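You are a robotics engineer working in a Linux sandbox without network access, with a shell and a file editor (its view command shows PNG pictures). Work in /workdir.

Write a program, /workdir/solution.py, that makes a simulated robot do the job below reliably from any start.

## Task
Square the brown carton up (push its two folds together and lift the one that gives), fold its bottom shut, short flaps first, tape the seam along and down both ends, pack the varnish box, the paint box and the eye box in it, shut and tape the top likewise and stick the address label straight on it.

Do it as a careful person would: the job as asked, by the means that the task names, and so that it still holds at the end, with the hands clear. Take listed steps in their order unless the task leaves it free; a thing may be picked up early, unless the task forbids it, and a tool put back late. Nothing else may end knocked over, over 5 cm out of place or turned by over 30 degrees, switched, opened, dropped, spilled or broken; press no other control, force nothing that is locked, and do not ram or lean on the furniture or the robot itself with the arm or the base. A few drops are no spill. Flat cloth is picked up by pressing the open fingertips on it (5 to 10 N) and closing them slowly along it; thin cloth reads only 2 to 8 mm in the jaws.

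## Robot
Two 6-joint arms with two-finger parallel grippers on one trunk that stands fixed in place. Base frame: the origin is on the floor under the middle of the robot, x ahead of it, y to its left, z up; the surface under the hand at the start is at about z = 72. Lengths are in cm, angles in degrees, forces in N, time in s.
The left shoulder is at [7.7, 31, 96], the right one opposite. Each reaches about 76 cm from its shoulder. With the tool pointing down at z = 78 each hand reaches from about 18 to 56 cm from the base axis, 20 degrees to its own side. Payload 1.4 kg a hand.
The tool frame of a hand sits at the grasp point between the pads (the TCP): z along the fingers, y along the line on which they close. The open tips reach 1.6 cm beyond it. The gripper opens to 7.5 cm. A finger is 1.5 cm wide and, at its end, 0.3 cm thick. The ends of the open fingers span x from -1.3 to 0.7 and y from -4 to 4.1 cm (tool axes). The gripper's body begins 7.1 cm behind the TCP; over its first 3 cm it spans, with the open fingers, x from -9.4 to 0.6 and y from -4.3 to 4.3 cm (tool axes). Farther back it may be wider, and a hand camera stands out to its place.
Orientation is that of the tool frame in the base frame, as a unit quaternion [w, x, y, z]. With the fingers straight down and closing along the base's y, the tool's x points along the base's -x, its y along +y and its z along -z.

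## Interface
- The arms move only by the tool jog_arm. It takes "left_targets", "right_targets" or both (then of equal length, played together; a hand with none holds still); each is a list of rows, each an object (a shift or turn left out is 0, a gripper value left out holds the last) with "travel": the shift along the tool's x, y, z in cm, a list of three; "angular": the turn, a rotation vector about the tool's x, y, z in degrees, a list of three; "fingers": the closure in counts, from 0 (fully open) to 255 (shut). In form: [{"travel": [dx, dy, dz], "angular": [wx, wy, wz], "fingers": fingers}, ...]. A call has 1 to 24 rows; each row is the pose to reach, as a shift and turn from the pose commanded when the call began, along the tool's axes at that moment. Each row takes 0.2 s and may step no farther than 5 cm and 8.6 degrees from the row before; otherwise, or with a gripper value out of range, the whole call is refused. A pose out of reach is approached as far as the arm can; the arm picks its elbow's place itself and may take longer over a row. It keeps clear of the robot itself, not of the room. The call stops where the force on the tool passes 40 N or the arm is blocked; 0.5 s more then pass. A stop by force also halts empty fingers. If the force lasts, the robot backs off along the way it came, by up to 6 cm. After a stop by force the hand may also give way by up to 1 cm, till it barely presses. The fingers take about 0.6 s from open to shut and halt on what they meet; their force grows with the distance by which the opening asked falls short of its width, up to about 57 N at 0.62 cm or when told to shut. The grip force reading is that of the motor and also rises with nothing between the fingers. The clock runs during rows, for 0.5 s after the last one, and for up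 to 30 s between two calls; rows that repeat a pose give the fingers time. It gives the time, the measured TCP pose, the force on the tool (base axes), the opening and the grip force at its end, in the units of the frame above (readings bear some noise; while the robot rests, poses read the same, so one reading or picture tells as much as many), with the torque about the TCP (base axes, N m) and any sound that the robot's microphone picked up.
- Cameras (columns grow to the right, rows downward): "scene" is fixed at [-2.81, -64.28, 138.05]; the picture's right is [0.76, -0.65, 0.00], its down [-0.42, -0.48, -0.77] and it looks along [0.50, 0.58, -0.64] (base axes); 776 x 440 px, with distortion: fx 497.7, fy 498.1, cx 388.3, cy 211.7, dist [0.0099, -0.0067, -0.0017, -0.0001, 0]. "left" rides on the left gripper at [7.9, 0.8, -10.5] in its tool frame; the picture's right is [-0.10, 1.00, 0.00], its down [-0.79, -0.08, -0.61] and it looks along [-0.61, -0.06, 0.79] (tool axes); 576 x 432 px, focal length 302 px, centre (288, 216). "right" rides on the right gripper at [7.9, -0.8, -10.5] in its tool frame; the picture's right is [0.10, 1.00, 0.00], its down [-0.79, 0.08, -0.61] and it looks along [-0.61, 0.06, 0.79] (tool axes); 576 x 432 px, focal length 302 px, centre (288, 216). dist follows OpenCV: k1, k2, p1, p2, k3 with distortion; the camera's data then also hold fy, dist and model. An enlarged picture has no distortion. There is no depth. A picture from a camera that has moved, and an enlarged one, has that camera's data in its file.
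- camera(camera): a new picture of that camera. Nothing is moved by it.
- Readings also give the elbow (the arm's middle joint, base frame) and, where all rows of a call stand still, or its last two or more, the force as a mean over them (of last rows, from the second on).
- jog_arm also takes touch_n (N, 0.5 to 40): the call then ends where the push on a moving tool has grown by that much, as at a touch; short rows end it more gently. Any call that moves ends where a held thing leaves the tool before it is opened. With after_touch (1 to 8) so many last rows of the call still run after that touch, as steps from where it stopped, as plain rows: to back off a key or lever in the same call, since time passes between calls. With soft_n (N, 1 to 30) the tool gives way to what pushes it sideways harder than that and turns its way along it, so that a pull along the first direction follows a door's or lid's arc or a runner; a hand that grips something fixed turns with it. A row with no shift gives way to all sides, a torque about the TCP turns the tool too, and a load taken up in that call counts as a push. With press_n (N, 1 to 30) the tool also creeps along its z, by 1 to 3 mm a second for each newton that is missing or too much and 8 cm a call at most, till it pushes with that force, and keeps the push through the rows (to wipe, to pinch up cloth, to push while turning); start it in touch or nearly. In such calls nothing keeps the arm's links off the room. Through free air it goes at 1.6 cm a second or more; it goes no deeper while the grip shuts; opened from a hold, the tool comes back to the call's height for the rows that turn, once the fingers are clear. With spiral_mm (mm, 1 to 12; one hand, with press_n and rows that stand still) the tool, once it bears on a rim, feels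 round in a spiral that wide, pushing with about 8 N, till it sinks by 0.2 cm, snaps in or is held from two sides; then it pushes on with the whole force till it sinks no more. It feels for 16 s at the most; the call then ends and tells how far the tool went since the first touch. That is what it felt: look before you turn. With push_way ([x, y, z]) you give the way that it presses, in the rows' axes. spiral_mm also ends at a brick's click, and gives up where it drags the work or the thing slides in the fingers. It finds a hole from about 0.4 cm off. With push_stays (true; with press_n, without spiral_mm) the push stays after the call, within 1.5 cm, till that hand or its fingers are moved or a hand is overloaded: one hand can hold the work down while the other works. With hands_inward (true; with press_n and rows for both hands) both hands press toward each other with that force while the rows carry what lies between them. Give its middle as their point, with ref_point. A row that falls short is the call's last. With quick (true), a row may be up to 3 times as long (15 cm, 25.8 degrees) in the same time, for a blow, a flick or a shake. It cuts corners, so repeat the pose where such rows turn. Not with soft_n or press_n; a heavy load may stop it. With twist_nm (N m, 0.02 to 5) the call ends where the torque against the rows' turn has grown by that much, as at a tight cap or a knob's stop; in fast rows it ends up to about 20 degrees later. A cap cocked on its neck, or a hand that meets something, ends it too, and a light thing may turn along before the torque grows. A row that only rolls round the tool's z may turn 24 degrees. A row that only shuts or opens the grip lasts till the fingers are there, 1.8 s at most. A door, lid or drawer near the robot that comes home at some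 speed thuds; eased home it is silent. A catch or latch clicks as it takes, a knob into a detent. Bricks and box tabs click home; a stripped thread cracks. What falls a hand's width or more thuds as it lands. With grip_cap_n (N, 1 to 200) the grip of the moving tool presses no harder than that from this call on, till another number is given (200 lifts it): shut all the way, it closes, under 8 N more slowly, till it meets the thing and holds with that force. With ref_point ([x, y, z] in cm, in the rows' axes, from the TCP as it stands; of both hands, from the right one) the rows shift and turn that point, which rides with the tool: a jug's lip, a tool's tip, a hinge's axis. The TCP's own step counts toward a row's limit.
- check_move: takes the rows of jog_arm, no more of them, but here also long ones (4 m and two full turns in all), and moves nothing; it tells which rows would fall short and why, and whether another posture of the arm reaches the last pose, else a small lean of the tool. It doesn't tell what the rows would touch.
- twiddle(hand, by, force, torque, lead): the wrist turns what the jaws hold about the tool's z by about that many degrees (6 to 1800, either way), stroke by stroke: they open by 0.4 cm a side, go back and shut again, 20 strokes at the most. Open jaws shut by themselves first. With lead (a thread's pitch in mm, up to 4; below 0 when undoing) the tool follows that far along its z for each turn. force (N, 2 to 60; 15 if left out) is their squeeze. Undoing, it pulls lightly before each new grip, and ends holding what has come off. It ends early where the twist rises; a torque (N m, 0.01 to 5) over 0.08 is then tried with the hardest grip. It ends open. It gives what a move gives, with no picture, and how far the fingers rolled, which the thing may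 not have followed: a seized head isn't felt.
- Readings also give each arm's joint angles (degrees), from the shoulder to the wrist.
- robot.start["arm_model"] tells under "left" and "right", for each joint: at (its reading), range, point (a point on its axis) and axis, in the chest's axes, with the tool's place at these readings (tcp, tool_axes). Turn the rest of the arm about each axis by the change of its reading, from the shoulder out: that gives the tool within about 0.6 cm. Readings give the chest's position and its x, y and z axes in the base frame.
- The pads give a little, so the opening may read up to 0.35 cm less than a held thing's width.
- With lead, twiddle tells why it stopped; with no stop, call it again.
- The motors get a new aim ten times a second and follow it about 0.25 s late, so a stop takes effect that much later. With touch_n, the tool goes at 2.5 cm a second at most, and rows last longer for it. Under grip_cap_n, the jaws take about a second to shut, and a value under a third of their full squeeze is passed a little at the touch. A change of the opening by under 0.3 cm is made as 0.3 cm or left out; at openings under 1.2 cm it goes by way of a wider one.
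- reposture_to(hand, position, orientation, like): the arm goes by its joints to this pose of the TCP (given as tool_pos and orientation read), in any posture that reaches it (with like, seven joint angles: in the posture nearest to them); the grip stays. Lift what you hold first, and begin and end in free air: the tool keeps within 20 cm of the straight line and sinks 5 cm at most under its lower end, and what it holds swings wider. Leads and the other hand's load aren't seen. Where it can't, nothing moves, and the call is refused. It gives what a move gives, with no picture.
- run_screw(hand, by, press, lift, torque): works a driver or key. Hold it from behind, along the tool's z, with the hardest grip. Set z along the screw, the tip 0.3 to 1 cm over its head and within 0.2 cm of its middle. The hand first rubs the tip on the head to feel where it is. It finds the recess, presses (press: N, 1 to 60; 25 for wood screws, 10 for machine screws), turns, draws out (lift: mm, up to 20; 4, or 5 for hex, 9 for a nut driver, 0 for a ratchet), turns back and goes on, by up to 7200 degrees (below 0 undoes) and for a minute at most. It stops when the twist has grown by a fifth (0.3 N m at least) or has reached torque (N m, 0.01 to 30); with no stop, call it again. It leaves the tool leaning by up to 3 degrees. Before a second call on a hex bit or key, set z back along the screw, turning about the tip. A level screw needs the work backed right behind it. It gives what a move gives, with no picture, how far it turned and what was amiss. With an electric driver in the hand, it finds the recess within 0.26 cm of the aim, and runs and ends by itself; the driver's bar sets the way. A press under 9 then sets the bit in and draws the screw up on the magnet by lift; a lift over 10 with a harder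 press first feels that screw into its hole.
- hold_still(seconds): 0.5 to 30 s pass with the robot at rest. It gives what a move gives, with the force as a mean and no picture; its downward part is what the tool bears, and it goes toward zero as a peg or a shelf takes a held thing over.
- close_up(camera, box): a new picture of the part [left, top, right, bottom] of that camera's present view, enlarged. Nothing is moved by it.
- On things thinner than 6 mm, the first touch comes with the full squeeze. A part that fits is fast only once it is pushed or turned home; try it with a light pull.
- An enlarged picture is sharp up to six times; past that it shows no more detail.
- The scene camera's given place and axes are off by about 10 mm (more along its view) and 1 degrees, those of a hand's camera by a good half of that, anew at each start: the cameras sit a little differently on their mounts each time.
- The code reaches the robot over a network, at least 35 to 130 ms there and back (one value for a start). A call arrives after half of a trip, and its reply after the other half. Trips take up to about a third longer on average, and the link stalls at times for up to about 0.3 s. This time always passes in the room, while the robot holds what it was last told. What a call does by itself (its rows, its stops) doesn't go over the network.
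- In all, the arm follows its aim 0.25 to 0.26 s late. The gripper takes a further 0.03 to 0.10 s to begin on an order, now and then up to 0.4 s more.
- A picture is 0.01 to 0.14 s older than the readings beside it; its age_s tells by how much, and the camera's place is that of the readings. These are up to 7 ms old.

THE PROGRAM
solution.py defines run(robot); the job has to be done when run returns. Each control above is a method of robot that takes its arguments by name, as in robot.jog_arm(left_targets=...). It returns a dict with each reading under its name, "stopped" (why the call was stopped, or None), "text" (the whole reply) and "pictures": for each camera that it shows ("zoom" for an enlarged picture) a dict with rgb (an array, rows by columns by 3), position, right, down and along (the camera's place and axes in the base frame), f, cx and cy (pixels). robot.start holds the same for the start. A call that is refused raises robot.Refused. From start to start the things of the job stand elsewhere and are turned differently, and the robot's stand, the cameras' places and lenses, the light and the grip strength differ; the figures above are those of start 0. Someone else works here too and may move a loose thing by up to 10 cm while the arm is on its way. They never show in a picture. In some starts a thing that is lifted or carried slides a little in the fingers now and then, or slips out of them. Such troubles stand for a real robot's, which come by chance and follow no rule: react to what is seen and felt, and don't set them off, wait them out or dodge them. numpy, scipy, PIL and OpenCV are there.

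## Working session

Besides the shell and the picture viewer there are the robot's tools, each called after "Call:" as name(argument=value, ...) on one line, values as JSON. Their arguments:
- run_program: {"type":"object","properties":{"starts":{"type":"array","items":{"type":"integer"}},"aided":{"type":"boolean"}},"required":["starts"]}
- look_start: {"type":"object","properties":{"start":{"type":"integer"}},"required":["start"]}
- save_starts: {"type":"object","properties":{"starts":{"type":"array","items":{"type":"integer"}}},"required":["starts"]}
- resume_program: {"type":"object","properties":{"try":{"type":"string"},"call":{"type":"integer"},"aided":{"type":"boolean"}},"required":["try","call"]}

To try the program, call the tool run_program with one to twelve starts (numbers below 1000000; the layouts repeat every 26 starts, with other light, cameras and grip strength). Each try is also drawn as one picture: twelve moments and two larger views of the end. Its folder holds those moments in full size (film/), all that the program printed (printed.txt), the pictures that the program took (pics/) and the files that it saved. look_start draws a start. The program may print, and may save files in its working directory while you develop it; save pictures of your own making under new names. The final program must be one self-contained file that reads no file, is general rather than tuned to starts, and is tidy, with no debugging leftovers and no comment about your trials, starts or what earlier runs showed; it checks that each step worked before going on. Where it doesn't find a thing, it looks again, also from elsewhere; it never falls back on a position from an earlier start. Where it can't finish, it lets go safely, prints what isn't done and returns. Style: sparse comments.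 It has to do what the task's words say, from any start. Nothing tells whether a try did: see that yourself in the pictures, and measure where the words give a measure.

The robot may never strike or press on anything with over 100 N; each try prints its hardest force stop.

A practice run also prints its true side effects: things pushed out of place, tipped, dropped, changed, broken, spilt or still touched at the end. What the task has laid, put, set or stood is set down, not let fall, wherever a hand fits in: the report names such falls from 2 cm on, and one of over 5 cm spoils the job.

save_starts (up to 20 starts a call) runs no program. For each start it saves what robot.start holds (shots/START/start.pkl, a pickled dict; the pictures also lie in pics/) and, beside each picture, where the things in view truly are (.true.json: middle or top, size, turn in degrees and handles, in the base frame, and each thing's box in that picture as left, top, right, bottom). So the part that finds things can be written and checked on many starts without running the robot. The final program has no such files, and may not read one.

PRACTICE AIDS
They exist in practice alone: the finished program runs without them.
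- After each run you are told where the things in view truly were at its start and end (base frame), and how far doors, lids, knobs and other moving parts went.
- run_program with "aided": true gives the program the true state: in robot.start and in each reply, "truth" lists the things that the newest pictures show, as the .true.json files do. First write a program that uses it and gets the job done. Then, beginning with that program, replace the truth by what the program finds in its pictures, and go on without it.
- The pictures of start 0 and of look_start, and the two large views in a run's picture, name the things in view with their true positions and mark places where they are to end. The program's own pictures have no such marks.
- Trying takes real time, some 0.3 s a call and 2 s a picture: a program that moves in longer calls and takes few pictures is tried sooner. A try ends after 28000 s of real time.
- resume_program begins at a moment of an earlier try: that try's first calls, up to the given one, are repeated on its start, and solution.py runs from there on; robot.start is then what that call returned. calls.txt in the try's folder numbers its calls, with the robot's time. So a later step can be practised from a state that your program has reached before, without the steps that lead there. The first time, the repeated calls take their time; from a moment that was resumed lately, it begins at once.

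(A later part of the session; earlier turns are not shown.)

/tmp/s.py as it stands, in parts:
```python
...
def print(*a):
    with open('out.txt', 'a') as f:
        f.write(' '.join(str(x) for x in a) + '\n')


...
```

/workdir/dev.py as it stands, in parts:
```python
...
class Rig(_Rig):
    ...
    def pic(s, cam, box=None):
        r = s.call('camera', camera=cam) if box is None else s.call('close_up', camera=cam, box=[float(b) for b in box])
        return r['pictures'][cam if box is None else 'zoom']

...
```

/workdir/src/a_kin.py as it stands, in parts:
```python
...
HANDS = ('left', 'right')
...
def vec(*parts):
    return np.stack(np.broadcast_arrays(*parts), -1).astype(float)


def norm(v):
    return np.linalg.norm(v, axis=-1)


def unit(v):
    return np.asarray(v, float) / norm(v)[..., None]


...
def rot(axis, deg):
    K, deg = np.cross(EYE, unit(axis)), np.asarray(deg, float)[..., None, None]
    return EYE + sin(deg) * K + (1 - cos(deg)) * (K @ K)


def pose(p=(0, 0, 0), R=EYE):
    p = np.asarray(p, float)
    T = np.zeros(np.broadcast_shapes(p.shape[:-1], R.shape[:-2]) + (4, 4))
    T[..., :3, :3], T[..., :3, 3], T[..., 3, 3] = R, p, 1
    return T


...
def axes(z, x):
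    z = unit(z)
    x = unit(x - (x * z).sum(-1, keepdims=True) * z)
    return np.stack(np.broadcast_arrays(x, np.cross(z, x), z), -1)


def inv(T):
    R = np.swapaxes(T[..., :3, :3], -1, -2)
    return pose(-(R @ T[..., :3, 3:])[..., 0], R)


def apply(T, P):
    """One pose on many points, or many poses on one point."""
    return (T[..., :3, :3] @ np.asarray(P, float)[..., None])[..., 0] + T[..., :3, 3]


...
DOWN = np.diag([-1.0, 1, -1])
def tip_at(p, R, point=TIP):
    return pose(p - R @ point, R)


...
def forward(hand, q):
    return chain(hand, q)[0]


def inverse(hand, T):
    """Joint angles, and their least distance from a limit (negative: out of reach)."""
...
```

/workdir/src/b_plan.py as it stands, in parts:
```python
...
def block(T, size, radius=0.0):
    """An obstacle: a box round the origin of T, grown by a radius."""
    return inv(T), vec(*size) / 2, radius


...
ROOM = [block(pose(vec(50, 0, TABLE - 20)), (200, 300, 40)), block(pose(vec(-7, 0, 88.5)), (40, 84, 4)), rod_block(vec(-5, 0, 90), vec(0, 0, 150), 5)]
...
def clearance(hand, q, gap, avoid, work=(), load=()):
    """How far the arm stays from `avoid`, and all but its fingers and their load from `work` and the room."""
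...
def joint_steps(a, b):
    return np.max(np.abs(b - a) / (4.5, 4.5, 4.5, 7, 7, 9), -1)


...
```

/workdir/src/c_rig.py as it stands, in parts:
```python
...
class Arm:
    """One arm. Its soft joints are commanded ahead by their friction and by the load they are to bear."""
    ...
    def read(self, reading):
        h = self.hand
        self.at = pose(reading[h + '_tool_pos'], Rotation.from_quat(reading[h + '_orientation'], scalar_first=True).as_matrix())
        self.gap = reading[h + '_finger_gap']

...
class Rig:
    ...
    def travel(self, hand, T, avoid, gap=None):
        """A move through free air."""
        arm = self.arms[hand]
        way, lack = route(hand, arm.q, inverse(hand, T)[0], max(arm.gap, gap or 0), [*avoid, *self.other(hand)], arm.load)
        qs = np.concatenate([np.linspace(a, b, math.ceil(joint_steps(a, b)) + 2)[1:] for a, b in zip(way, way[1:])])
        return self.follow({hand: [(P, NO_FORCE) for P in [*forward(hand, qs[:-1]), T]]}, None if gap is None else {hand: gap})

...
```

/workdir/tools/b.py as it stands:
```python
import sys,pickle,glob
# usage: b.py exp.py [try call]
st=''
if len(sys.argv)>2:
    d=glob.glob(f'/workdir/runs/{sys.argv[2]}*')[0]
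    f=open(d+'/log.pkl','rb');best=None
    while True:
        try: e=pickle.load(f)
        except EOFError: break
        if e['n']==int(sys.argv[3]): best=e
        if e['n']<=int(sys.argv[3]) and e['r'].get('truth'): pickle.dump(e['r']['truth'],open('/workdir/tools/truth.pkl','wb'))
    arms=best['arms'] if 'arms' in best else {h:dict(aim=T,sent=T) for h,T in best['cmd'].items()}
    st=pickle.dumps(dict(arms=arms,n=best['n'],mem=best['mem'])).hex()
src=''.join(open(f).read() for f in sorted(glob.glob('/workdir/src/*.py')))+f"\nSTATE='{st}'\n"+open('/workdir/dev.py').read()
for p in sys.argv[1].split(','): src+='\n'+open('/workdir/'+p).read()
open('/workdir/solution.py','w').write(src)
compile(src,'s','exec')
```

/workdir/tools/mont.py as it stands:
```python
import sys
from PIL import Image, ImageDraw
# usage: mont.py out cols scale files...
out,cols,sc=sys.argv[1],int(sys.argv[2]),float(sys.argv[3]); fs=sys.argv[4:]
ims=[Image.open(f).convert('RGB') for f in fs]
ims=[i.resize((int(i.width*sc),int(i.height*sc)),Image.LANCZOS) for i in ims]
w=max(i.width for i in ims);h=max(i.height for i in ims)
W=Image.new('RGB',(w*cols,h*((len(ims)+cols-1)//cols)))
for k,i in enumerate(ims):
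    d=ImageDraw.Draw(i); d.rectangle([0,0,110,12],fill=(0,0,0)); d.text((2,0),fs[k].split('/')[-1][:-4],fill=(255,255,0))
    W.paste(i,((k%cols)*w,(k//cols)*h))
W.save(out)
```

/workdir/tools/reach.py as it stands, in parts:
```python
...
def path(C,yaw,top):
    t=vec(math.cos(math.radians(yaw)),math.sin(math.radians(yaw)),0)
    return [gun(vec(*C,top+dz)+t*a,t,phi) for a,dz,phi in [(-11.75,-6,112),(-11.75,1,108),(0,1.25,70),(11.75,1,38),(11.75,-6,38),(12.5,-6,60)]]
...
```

View /workdir/runs/054_start30/film.png

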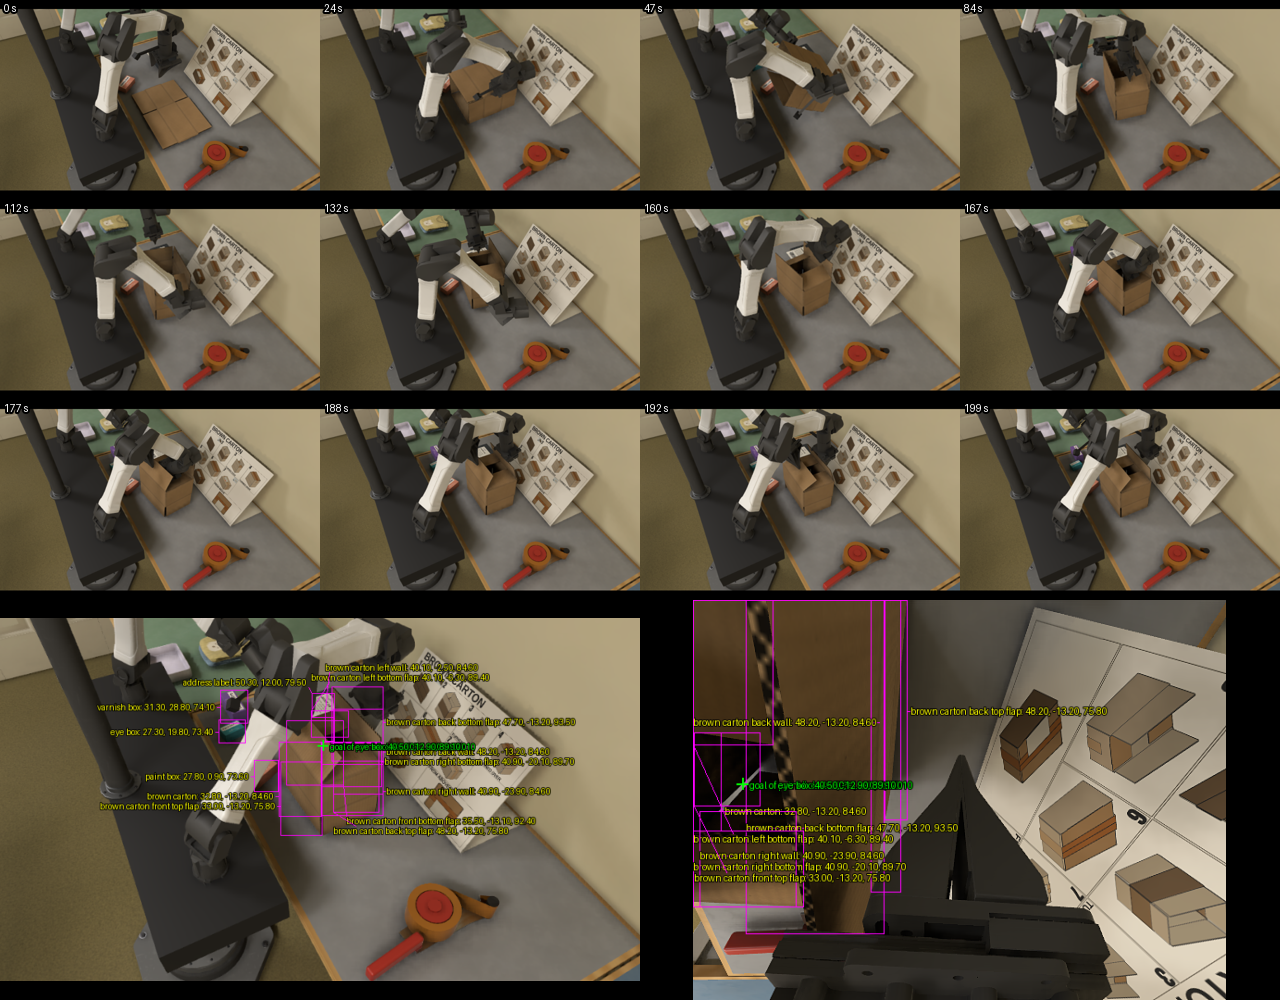

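```bash
cd /workdir && python3 tools/mont.py /tmp/m.png 4 0.55 $(for s in 0 3 7 12; do echo shots/$s/pics/000_scene.png; done) $(for s in 0 3 7 12; do echo shots/$s/pics/000_left.png; done) $(for s in 0 3 7 12; do echo shots/$s/pics/000_right.png; done) && cat tools/vt.py tools/ns.py && python3 -c "
import json
d=json.load(open('shots/3/pics/000_right.true.json'))
print(d.keys())
for t in d['things'][:30]: print(t)
print(open('shots/3/pics/000_right.json').read())
"
```

```text
import json,glob,pickle,sys,numpy as np,cv2
sys.path.insert(0,'/workdir')
from kin import *
np.set_printoptions(precision=2,suppress=True,linewidth=160)
def loadpic(f):
    f=glob.glob(f)[0]
    p={k:(np.array(v) if isinstance(v,list) else v) for k,v in json.load(open(f[:-4]+'.json')).items()}
    p['rgb']=cv2.imread(f)[:,:,::-1].copy(); return p
def proj(p,P):
    d=np.asarray(P,float)-p['position'];z=d@p['along']
    x,y=(d@p['right'])/z,(d@p['down'])/z
    if 'dist' in p:
        k1,k2,p1,p2,k3=p['dist'];r=x*x+y*y;s=1+k1*r+k2*r*r+k3*r**3
        x,y=x*s+2*p1*x*y+p2*(r+2*x*x),y*s+p1*(r+2*y*y)+2*p2*x*y
    return np.stack([p['cx']+p['f']*x,p['cy']+p.get('fy',p['f'])*y],-1)
def ortho(p,O,U,V,w,h,k=20):
    a,b=np.meshgrid((np.arange(int(w*k))/k-w/2),-(np.arange(int(h*k))/k-h/2))
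    P=np.asarray(O)+a[...,None]*U+b[...,None]*V
    m=proj(p,P).astype(np.float32)
    im=cv2.remap(p['rgb'],m[...,0],m[...,1],cv2.INTER_LINEAR)
    return im
def grid(im,w,h,k,step=2):
    im=im.copy()
    for a in range(-int(w/2)//step*step+step,int(w/2)+1,step):
        for b in range(-int(h/2)//step*step+step,int(h/2)+1,step):
            cv2.circle(im,(int((a+w/2)*k),int((h/2-b)*k)),2 if a%10==0 or b%10==0 else 1,(0,255,255) if a and b else (0,255,0),-1)
    return im
def save(f,im): cv2.imwrite(f,im[:,:,::-1])
def log(t):
    f=open(glob.glob(f'/workdir/runs/{t}*')[0]+'/log.pkl','rb');L=[]
    while True:
        try: L.append(pickle.load(f))
        except EOFError: return L
"""from ns import *: the final code's names, for offline use."""
import glob,json,pickle,sys,os
exec(''.join(open(f).read() for f in sorted(glob.glob('/workdir/src/*.py'))))
np.set_printoptions(precision=2,suppress=True,linewidth=170)
def log(t):
    f=open(glob.glob(f'/workdir/runs/{t}*')[0]+'/log.pkl','rb');L=[]
    while True:
        try: L.append(pickle.load(f))
        except EOFError: return L
dict_keys(['time_s', 'things'])
{'name': 'brown carton', 'centre': [43.1, -11.7, 72.2], 'size': [21.0, 10.1, 0.4], 'yaw': -78.0, 'tilt': 0, 'foot_top_z': [72.0, 72.3]}
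{'name': 'varnish box', 'centre': [52.0, 23.8, 74.1], 'size': [10.5, 4.3, 4.3], 'yaw': -13.0, 'tilt': 0, 'foot_top_z': [72.0, 76.3], 'box': [475, 196, 562, 269]}
{'name': 'brown carton inside', 'top': [38.8, -12.6, 79.8], 'size': [19.8, 13.8], 'yaw': -78.0}
{'name': 'paint box', 'centre': [53.9, 9.9, 73.6], 'size': [9.0, 5.0, 3.2], 'yaw': -84.0, 'tilt': 0, 'foot_top_z': [72.0, 75.2], 'box': [394, 219, 457, 257]}
{'name': 'eye box', 'centre': [62.4, 6.1, 73.4], 'size': [6.2, 4.0, 2.8], 'yaw': -154.0, 'tilt': 0, 'foot_top_z': [72.0, 74.8]}
{'name': 'address label', 'centre': [64.3, 18.5, 79.5], 'size': [7.6, 11.4, 0.0], 'yaw': -91.0, 'tilt': 0, 'foot_top_z': [79.4, 79.6], 'box': [457, 288, 504, 315]}
{'name': 'gift tray', 'centre': [30.3, 65.0, 73.7], 'size': [17.0, 11.0, 3.5], 'yaw': -90.0, 'tilt': 0, 'foot_top_z': [72.0, 75.5]}
{'name': 'brown carton left bottom flap', 'centre': [34.2, -10.5, 72.8], 'handles': [[31.8, -13.5, 72.9]], 'moves': 'turns', 'axis': [0.21, -0.98, 0.03], 'pivot': [37.9, -9.7, 72.8], 'now': 0.0, 'shut_open': [90.0, 0.0], 'box': [229, 62, 359, 150]}
{'name': 'brown carton front bottom flap', 'centre': [34.4, -13.5, 72.2], 'handles': [[30.8, -10.8, 72.2]], 'moves': 'turns', 'axis': [-0.21, 0.98, 0.0], 'pivot': [38.2, -12.8, 72.2], 'now': 0.0, 'shut_open': [90.0, 0.0], 'box': [179, 58, 356, 145]}
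{'name': 'brown carton left wall', 'centre': [42.5, -8.8, 72.8], 'moves': 'turns', 'axis': [-0.98, -0.21, 0.0], 'pivot': [44.1, -16.1, 72.9], 'now': 2.0, 'shut_open': [90.0, 0.0], 'box': [244, 127, 364, 208]}
{'name': 'folded yellow t-shirt', 'centre': [51.5, 64.5, 75.0], 'size': [16.3, 17.8, 2.0], 'yaw': -89.0, 'tilt': 0, 'foot_top_z': [73.8, 76.2]}
{'name': 'folded blue t-shirt', 'centre': [50.7, 64.9, 73.0], 'size': [16.3, 17.8, 2.0], 'yaw': -91.0, 'tilt': 0, 'foot_top_z': [71.8, 74.2]}
{'name': 'brown carton back bottom flap', 'centre': [37.5, -28.2, 73.1], 'handles': [[35.3, -32.2, 73.1]], 'moves': 'turns', 'axis': [0.21, -0.98, 0.0], 'pivot': [41.3, -27.4, 73.1], 'now': 0.0, 'shut_open': [90.0, 0.0], 'box': [58, 86, 241, 173]}
{'name': 'brown carton left top flap', 'centre': [50.8, -7.0, 72.8], 'handles': [[53.7, -6.4, 72.8]], 'moves': 'turns', 'axis': [-0.21, 0.98, -0.03], 'pivot': [47.1, -7.8, 72.8], 'now': 0.0, 'shut_open': [90.0, 0.0], 'box': [263, 191, 363, 245]}
{'name': 'brown carton back wall', 'centre': [46.2, -26.4, 73.1], 'moves': 'turns', 'axis': [-0.98, -0.21, 0.0], 'pivot': [48.4, -36.6, 72.9], 'now': 178.0, 'shut_open': [90.0, 0.0], 'box': [92, 146, 262, 231]}
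{'name': 'brown carton front top flap', 'centre': [51.8, -9.9, 72.2], 'handles': [[54.7, -9.2, 72.2]], 'moves': 'turns', 'axis': [0.21, -0.98, 0.0], 'pivot': [48.1, -10.7, 72.2], 'now': 0.0, 'shut_open': [90.0, 0.0], 'box': [260, 208, 273, 244]}
{"position": [23.28, -12.62, 108.86], "right": [-0.1045, 0.9945, 0.0092], "down": [0.7881, 0.0772, 0.6106], "along": [0.6065, 0.0711, -0.7918], "f": 301.7, "cx": 288.0, "cy": 216.0, "age_s": 0.09}
```

View /tmp/m.png

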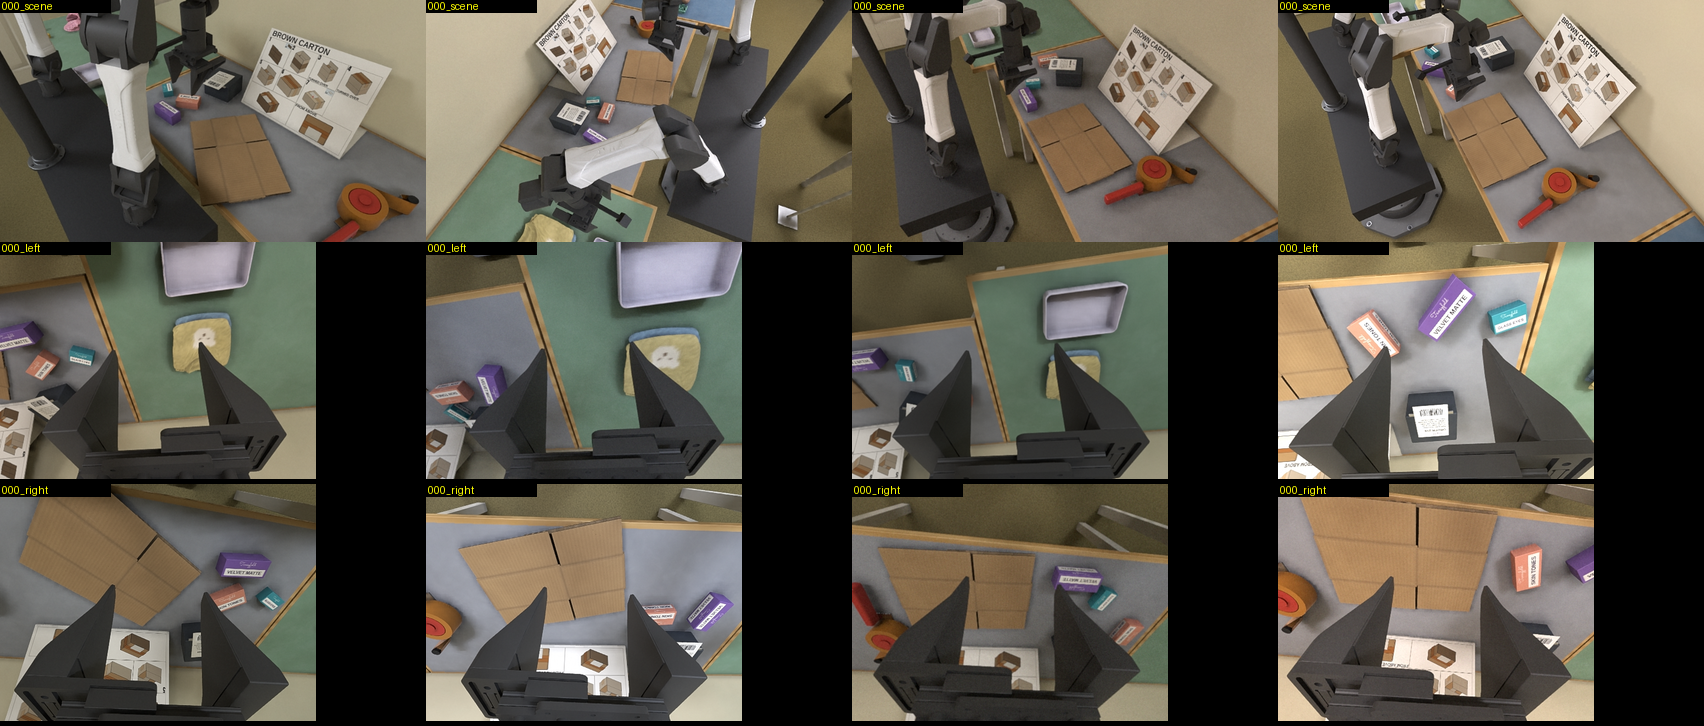

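```bash
cd /workdir && cat > /tmp/a.py <<'E'
import sys; sys.path.insert(0,'tools')
from ns import *
names={}
for s in range(26):
    st=pickle.load(open(f'shots/{s}/start.pkl','rb'))
    tr={}
    for f in glob.glob(f'shots/{s}/pics/*.true.json'):
        for t in json.load(open(f))['things']: tr[t['name']]=t
    o=''
    for h in HANDS:
        p=st['pictures'][h];T=Arm(h,st).at
        C=pose(p['position'],np.array([p['right'],p['down'],p['along']]).T)
        M=inv(T)@C
        o+=' %s f%.0f %s'%(M[:3,3].round(1),p['f'],st[h+'_tool_pos'])
    p=st['pictures']['scene']
    if s<6: print(s,o,np.round(p['position']),p['f'],p['rgb'].shape, 'dist' in p)
    for n,t in tr.items():
        if 'carton' not in n and 'centre' in t: names.setdefault(n,[]).append((s,t['centre'],t.get('size'),t.get('yaw')))
for n,v in names.items():
    c=np.array([x[1] for x in v]);print(n,len(v),c.min(0),c.max(0),v[0][2])
print({k:(type(v).__name__) for k,v in st.items()}); print({k:v for k,v in p.items() if k!='rgb'})
E
python3 /tmp/a.py
```

```text
0  [  7.9   0.6 -10.4] f302 [27.46, 44.45, 100.88] [  7.9  -0.9 -10.6] f302 [30.15, -14.61, 100.06] [ -3. -64. 138.] 497.7 (440, 776, 3) True
1  [  7.8   0.8 -10.4] f302 [31.5, 10.77, 93.62] [  7.9  -0.7 -10.5] f302 [39.29, -24.24, 93.51] [  6. -74. 132.] 543.5 (440, 776, 3) True
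2  [  8.    0.7 -10.4] f302 [28.27, 43.32, 98.76] [  7.9  -0.8 -10.5] f302 [27.89, -18.59, 102.05] [ 19.  46. 164.] 397.9 (440, 776, 3) True
3  [  7.8   0.7 -10.4] f302 [33.26, 52.48, 93.47] [  7.9  -0.8 -10.5] f302 [31.15, -11.68, 98.31] [ 19.  61. 161.] 425.6 (440, 776, 3) True
4  [  8.    0.9 -10.4] f302 [29.86, 15.18, 97.85] [  8.   -0.8 -10.6] f302 [35.18, -17.13, 93.59] [-31. -81. 217.] 609.2 (440, 776, 3) True
5  [  8.    0.9 -10.4] f302 [38.89, 42.01, 93.48] [  7.9  -0.7 -10.5] f302 [29.77, -25.82, 99.86] [ 29. -89. 138.] 559.9 (440, 776, 3) True
varnish box 26 [27.3 -2.9 74.1] [52.  30.1 74.1] [10.5, 4.3, 4.3]
paint box 26 [27.  -6.7 73.6] [59.2 37.2 73.6] [9.0, 5.0, 3.2]
eye box 26 [27.3 -3.1 73.4] [62.4 36.1 73.4] [6.2, 4.0, 2.8]
address label 26 [48.9  2.  79.5] [67.8 28.8 79.5] [7.6, 11.4, 0.0]
gift tray 10 [25.3 50.  73.7] [35.3 65.  73.7] [17.0, 11.0, 3.5]
folded yellow t-shirt 8 [46.5 49.5 75. ] [56.5 64.5 75. ] [16.3, 17.8, 2.0]
folded blue t-shirt 6 [45.7 49.9 73. ] [55.7 64.9 73. ] [16.3, 17.8, 2.0]
leaflet 3 [ 63.7 -25.9  85.3] [ 69.2 -14.9  85.3] [42.0, 19.3, 26.5]
label feeder 9 [52.4  2.3 75.7] [70.1 30.2 75.7] [12.0, 11.8, 7.5]
{'stopped': 'NoneType', 'text': 'str', 'clock': 'float', 'left_tool_pos': 'list', 'left_orientation': 'list', 'left_contact_force': 'list', 'left_moment': 'list', 'left_finger_gap': 'float', 'left_gripper_force': 'float', 'left_joint angles': 'list', 'left_elbow': 'list', 'right_tool_pos': 'list', 'right_orientation': 'list', 'right_contact_force': 'list', 'right_moment': 'list', 'right_finger_gap': 'float', 'right_gripper_force': 'float', 'right_joint angles': 'list', 'right_elbow': 'list', 'chest position': 'list', 'chest axes': 'list', 'pictures': 'dict', 'arm_model': 'dict'}
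{'position': array([ 12.81, -70.09, 147.51]), 'right': array([ 0.83, -0.56,  0.  ]), 'down': array([-0.44, -0.66, -0.61]), 'along': array([ 0.34,  0.51, -0.79]), 'f': 603.4, 'cx': 388.3, 'cy': 211.7, 'fy': 603.9, 'dist': array([ 0.01, -0.01, -0.  , -0.  ,  0.  ]), 'model': 'radial', 'age_s': 0.083}
```

```bash
cd /workdir && cat > tools/views.py <<'E'
import sys; sys.path.insert(0,'/workdir/tools')
from ns import *
rng=np.random.default_rng(1)
h='right'
M=pose(vec(7.9,-.8,-10.5),axes(unit([-0.61,0.06,0.79]),vec(0.1,1,0)))
env=[block(pose(vec(50,0,76)),(100,200,16)),block(pose(vec(80,0,86)),(60,200,30)),block(pose(vec(80,0,80)),(72,200,22)),block(pose(vec(40,26,100)),(200,60,100))]
q=rng.uniform((-40,-60,35,-80,30,-100),(55,50,150,80,150,100),(600000,6))
C=forward(h,q)@M
def px(C,P):
    d=apply(inv(C),P);return 288+302*d[...,0]/d[...,2],216+302*d[...,1]/d[...,2],d[...,2]
def vis(C,P,m=0):
    u,v,z=px(C,P);return (z>15)&(u>20+m)&(u<556-m)&(v>15+m)&((v<215)|((v<300)&(abs(u-288)<60)))
L=np.array([(x,y,z) for y in(-28,-14,0,14) for x,z in((60,76),(63,85),(66,94))],float)
Tb=np.array([(x,y,73) for x in(30,42,54) for y in(-24,-8,8,24)],float)
nl=sum(vis(C,P).astype(int) for P in L);nt=sum(vis(C,P).astype(int) for P in Tb)
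ok=(nl>=7)&(norm(C[:,:3,3]-(62,-10,85))<62)&(C[:,2,3]<128)
q,C,nl,nt=q[ok],C[ok],nl[ok],nt[ok]
cl=clearance(h,q,7.5,env+ROOM);ok=cl>2.5
q,C,nl,nt=q[ok],C[ok],nl[ok],nt[ok];print(len(q),q.min(0),q.max(0))
# information of each view about (offsets, base, mount); points treated as unknown through a 7-dof similarity
P=np.concatenate([L,Tb]);w=np.r_[np.full(12,3.),np.full(12,1.)]
def model(q,x):
    return pose(x[6:9],Rotation.from_rotvec(x[9:12],degrees=True).as_matrix())@forward(h,q+x[:6])
def cam(q,x): return model(q,x)@M@pose(x[12:15],Rotation.from_rotvec(x[15:18],degrees=True).as_matrix())
sel=rng.choice(len(q),min(len(q),2500),replace=False);q,C=q[sel],C[sel]
n=18+3*len(P)
V=np.stack([vis(C,p) for p in P],1)
J=np.zeros((len(q),len(P),2,n))
uv=lambda C,P:np.stack([np.stack(px(C,p)[:2],-1) for p in P],1)
u0=uv(C,P)
for k in range(18): J[...,k]=(uv(cam(q,np.eye(18)[k]*.01),P)-u0)/.01
for a in range(3):
    d=(uv(C,P+EYE[a]*.01)-u0)/.01
    for i in range(len(P)): J[:,i,:,18+3*i+a]=d[:,i]
J*=(V*w)[...,None,None];J=J.reshape(len(q),-1,n)
# nuisance: each view has its own 0.1 deg joint noise
H=[]
for j in J:
    A=j[:,:6];H.append(j.T@j-j.T@A@np.linalg.solve(A.T@A+np.eye(6)/.12**2,A.T@j))
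H=np.array(H)
pr=np.r_[np.full(6,3.),np.full(3,2.),np.full(3,1.5),np.full(3,.5),np.full(3,.6),np.full(3*len(P),50.)]
H0=np.diag(1/pr**2)
# goal: tip error relative to table points in working postures
Tw=tip_at(rng.uniform((25,-35,73),(52,5,92),(400,3))[:,None][:,0][...,:]*1,DOWN) 
Rs=rot(Z,rng.uniform(0,360,400))@rot(Y,rng.uniform(0,60,400))@rot(Z,rng.uniform(0,360,400))@DOWN
qw,room=inverse(h,pose(Tw[:,:3,3],Rs));qw=qw[room>3]
G=np.zeros((len(qw),3,n));p0=forward(h,qw)[:,:3,3]
for k in range(18): G[...,k]=(model(qw,np.eye(18)[k]*.01)[:,:3,3]-p0)/.01
c=P.mean(0);rig=np.concatenate([np.concatenate([EYE,np.cross(EYE,p-c).T],1) for p in P]);fit=np.linalg.pinv(rig)
for i,p in enumerate(p0): G[i,:,18:]-=np.concatenate([EYE,np.cross(EYE,p-c).T],1)@fit
W=np.einsum('iak,ial->kl',G,G)/len(qw)
err=lambda Hs:np.sqrt(np.einsum('...kl,kl->...',np.linalg.inv(Hs),W))
N=9;S=list(rng.choice(len(q),N))
for it in range(3*N):
    i=it%N;rest=H0+H[[s for j,s in enumerate(S) if j!=i]].sum(0);e=err(rest+H);S[i]=int(e.argmin())
print('err',e.min())
import itertools
home=vec(25,10,87,80,90,25)
D=joint_steps(q[S][:,None],q[S][None]);d0=joint_steps(q[S],home)
best=min(itertools.permutations(range(N)),key=lambda p:d0[p[0]]+sum(D[a,b] for a,b in zip(p,p[1:])))
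Q=q[S][list(best)].round()
for a,b in zip(Q,[home,*Q]): print(a.astype(int).tolist(),forward(h,a)[:3,3].round(),clearance(h,np.linspace(a,b,15),7.5,env+ROOM).min().round(1),joint_steps(a,b).round())
E
python3 tools/views.py
```

```text
11316 [ -40.    -59.96   35.01  -45.62   30.   -100.  ] [ 55.    42.19 150.    79.99 149.9   99.95]
err 0.1688598224954716
[-12, 42, 45, 79, 45, 94] [ 56. -25. 107.] 2.3 9.0
[-1, 30, 70, 70, 36, 89] [ 49. -15. 107.] 2.8 6.0
[20, -45, 125, 45, 76, 99] [ 27. -14. 112.] 2.8 17.0
[55, -50, 150, 44, 114, 81] [ 20. -15.  95.] 3.6 8.0
[36, 1, 142, -13, 129, -65] [ 42. -21.  94.] 1.7 16.0
[-33, -11, 145, 30, 38, -55] [ 30. -33.  89.] -1.1 15.0
[-18, -6, 136, 12, 31, -58] [ 40. -28.  95.] 2.2 3.0
[20, 9, 80, 76, 91, -87] [ 42. -22. 105.] 2.2 12.0
[17, 33, 47, 73, 111, -83] [ 55. -25. 109.] 3.9 7.0
```

```bash
cd /workdir && cat > exp/cap.py <<'E'
VIEWS = [(55, -50, 150, 44, 114, 81), (20, -45, 125, 45, 76, 99), (-1, 30, 70, 70, 36, 89), (-12, 42, 45, 79, 45, 94), (17, 33, 47, 73, 111, -83),
         (20, 9, 80, 76, 91, -87), (36, 1, 142, -13, 129, -65), (-18, -6, 136, 12, 31, -58), (-33, -11, 140, 30, 38, -55)]
UNSEEN = [block(pose(vec(60, 0, 76)), (100, 200, 14)), block(pose(vec(80, 0, 86)), (60, 200, 28)), block(pose(vec(80, 0, 80)), (72, 200, 20))]
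REST = vec(-35, -25, 110, 70, 90, 0)


@guarded
def run(g):
    g.travel('left', forward('left', vec(-25, 0, 85, 75, 90, 0)), UNSEEN); g.pic('left')
    g.travel('left', forward('left', REST), UNSEEN)
    for h in ('right', 'left'):
        for q in VIEWS + [(10, -15, 110, 60, 90, 10), (-25, -10, 105, 65, 90, -10)]:
            g.travel(h, forward(h, vec(*q)), UNSEEN)
            g.pic(h)
        g.travel(h, forward(h, REST), UNSEEN)
    g.pic('scene')
    for b in ([0, 0, 388, 220], [388, 0, 776, 220], [0, 220, 388, 440], [388, 220, 776, 440]):
        g.pic('scene', b)
E
python3 tools/b.py exp/cap.py && python3 tools/dry.py 1 v
```

```text
calls 58 rows 391
```

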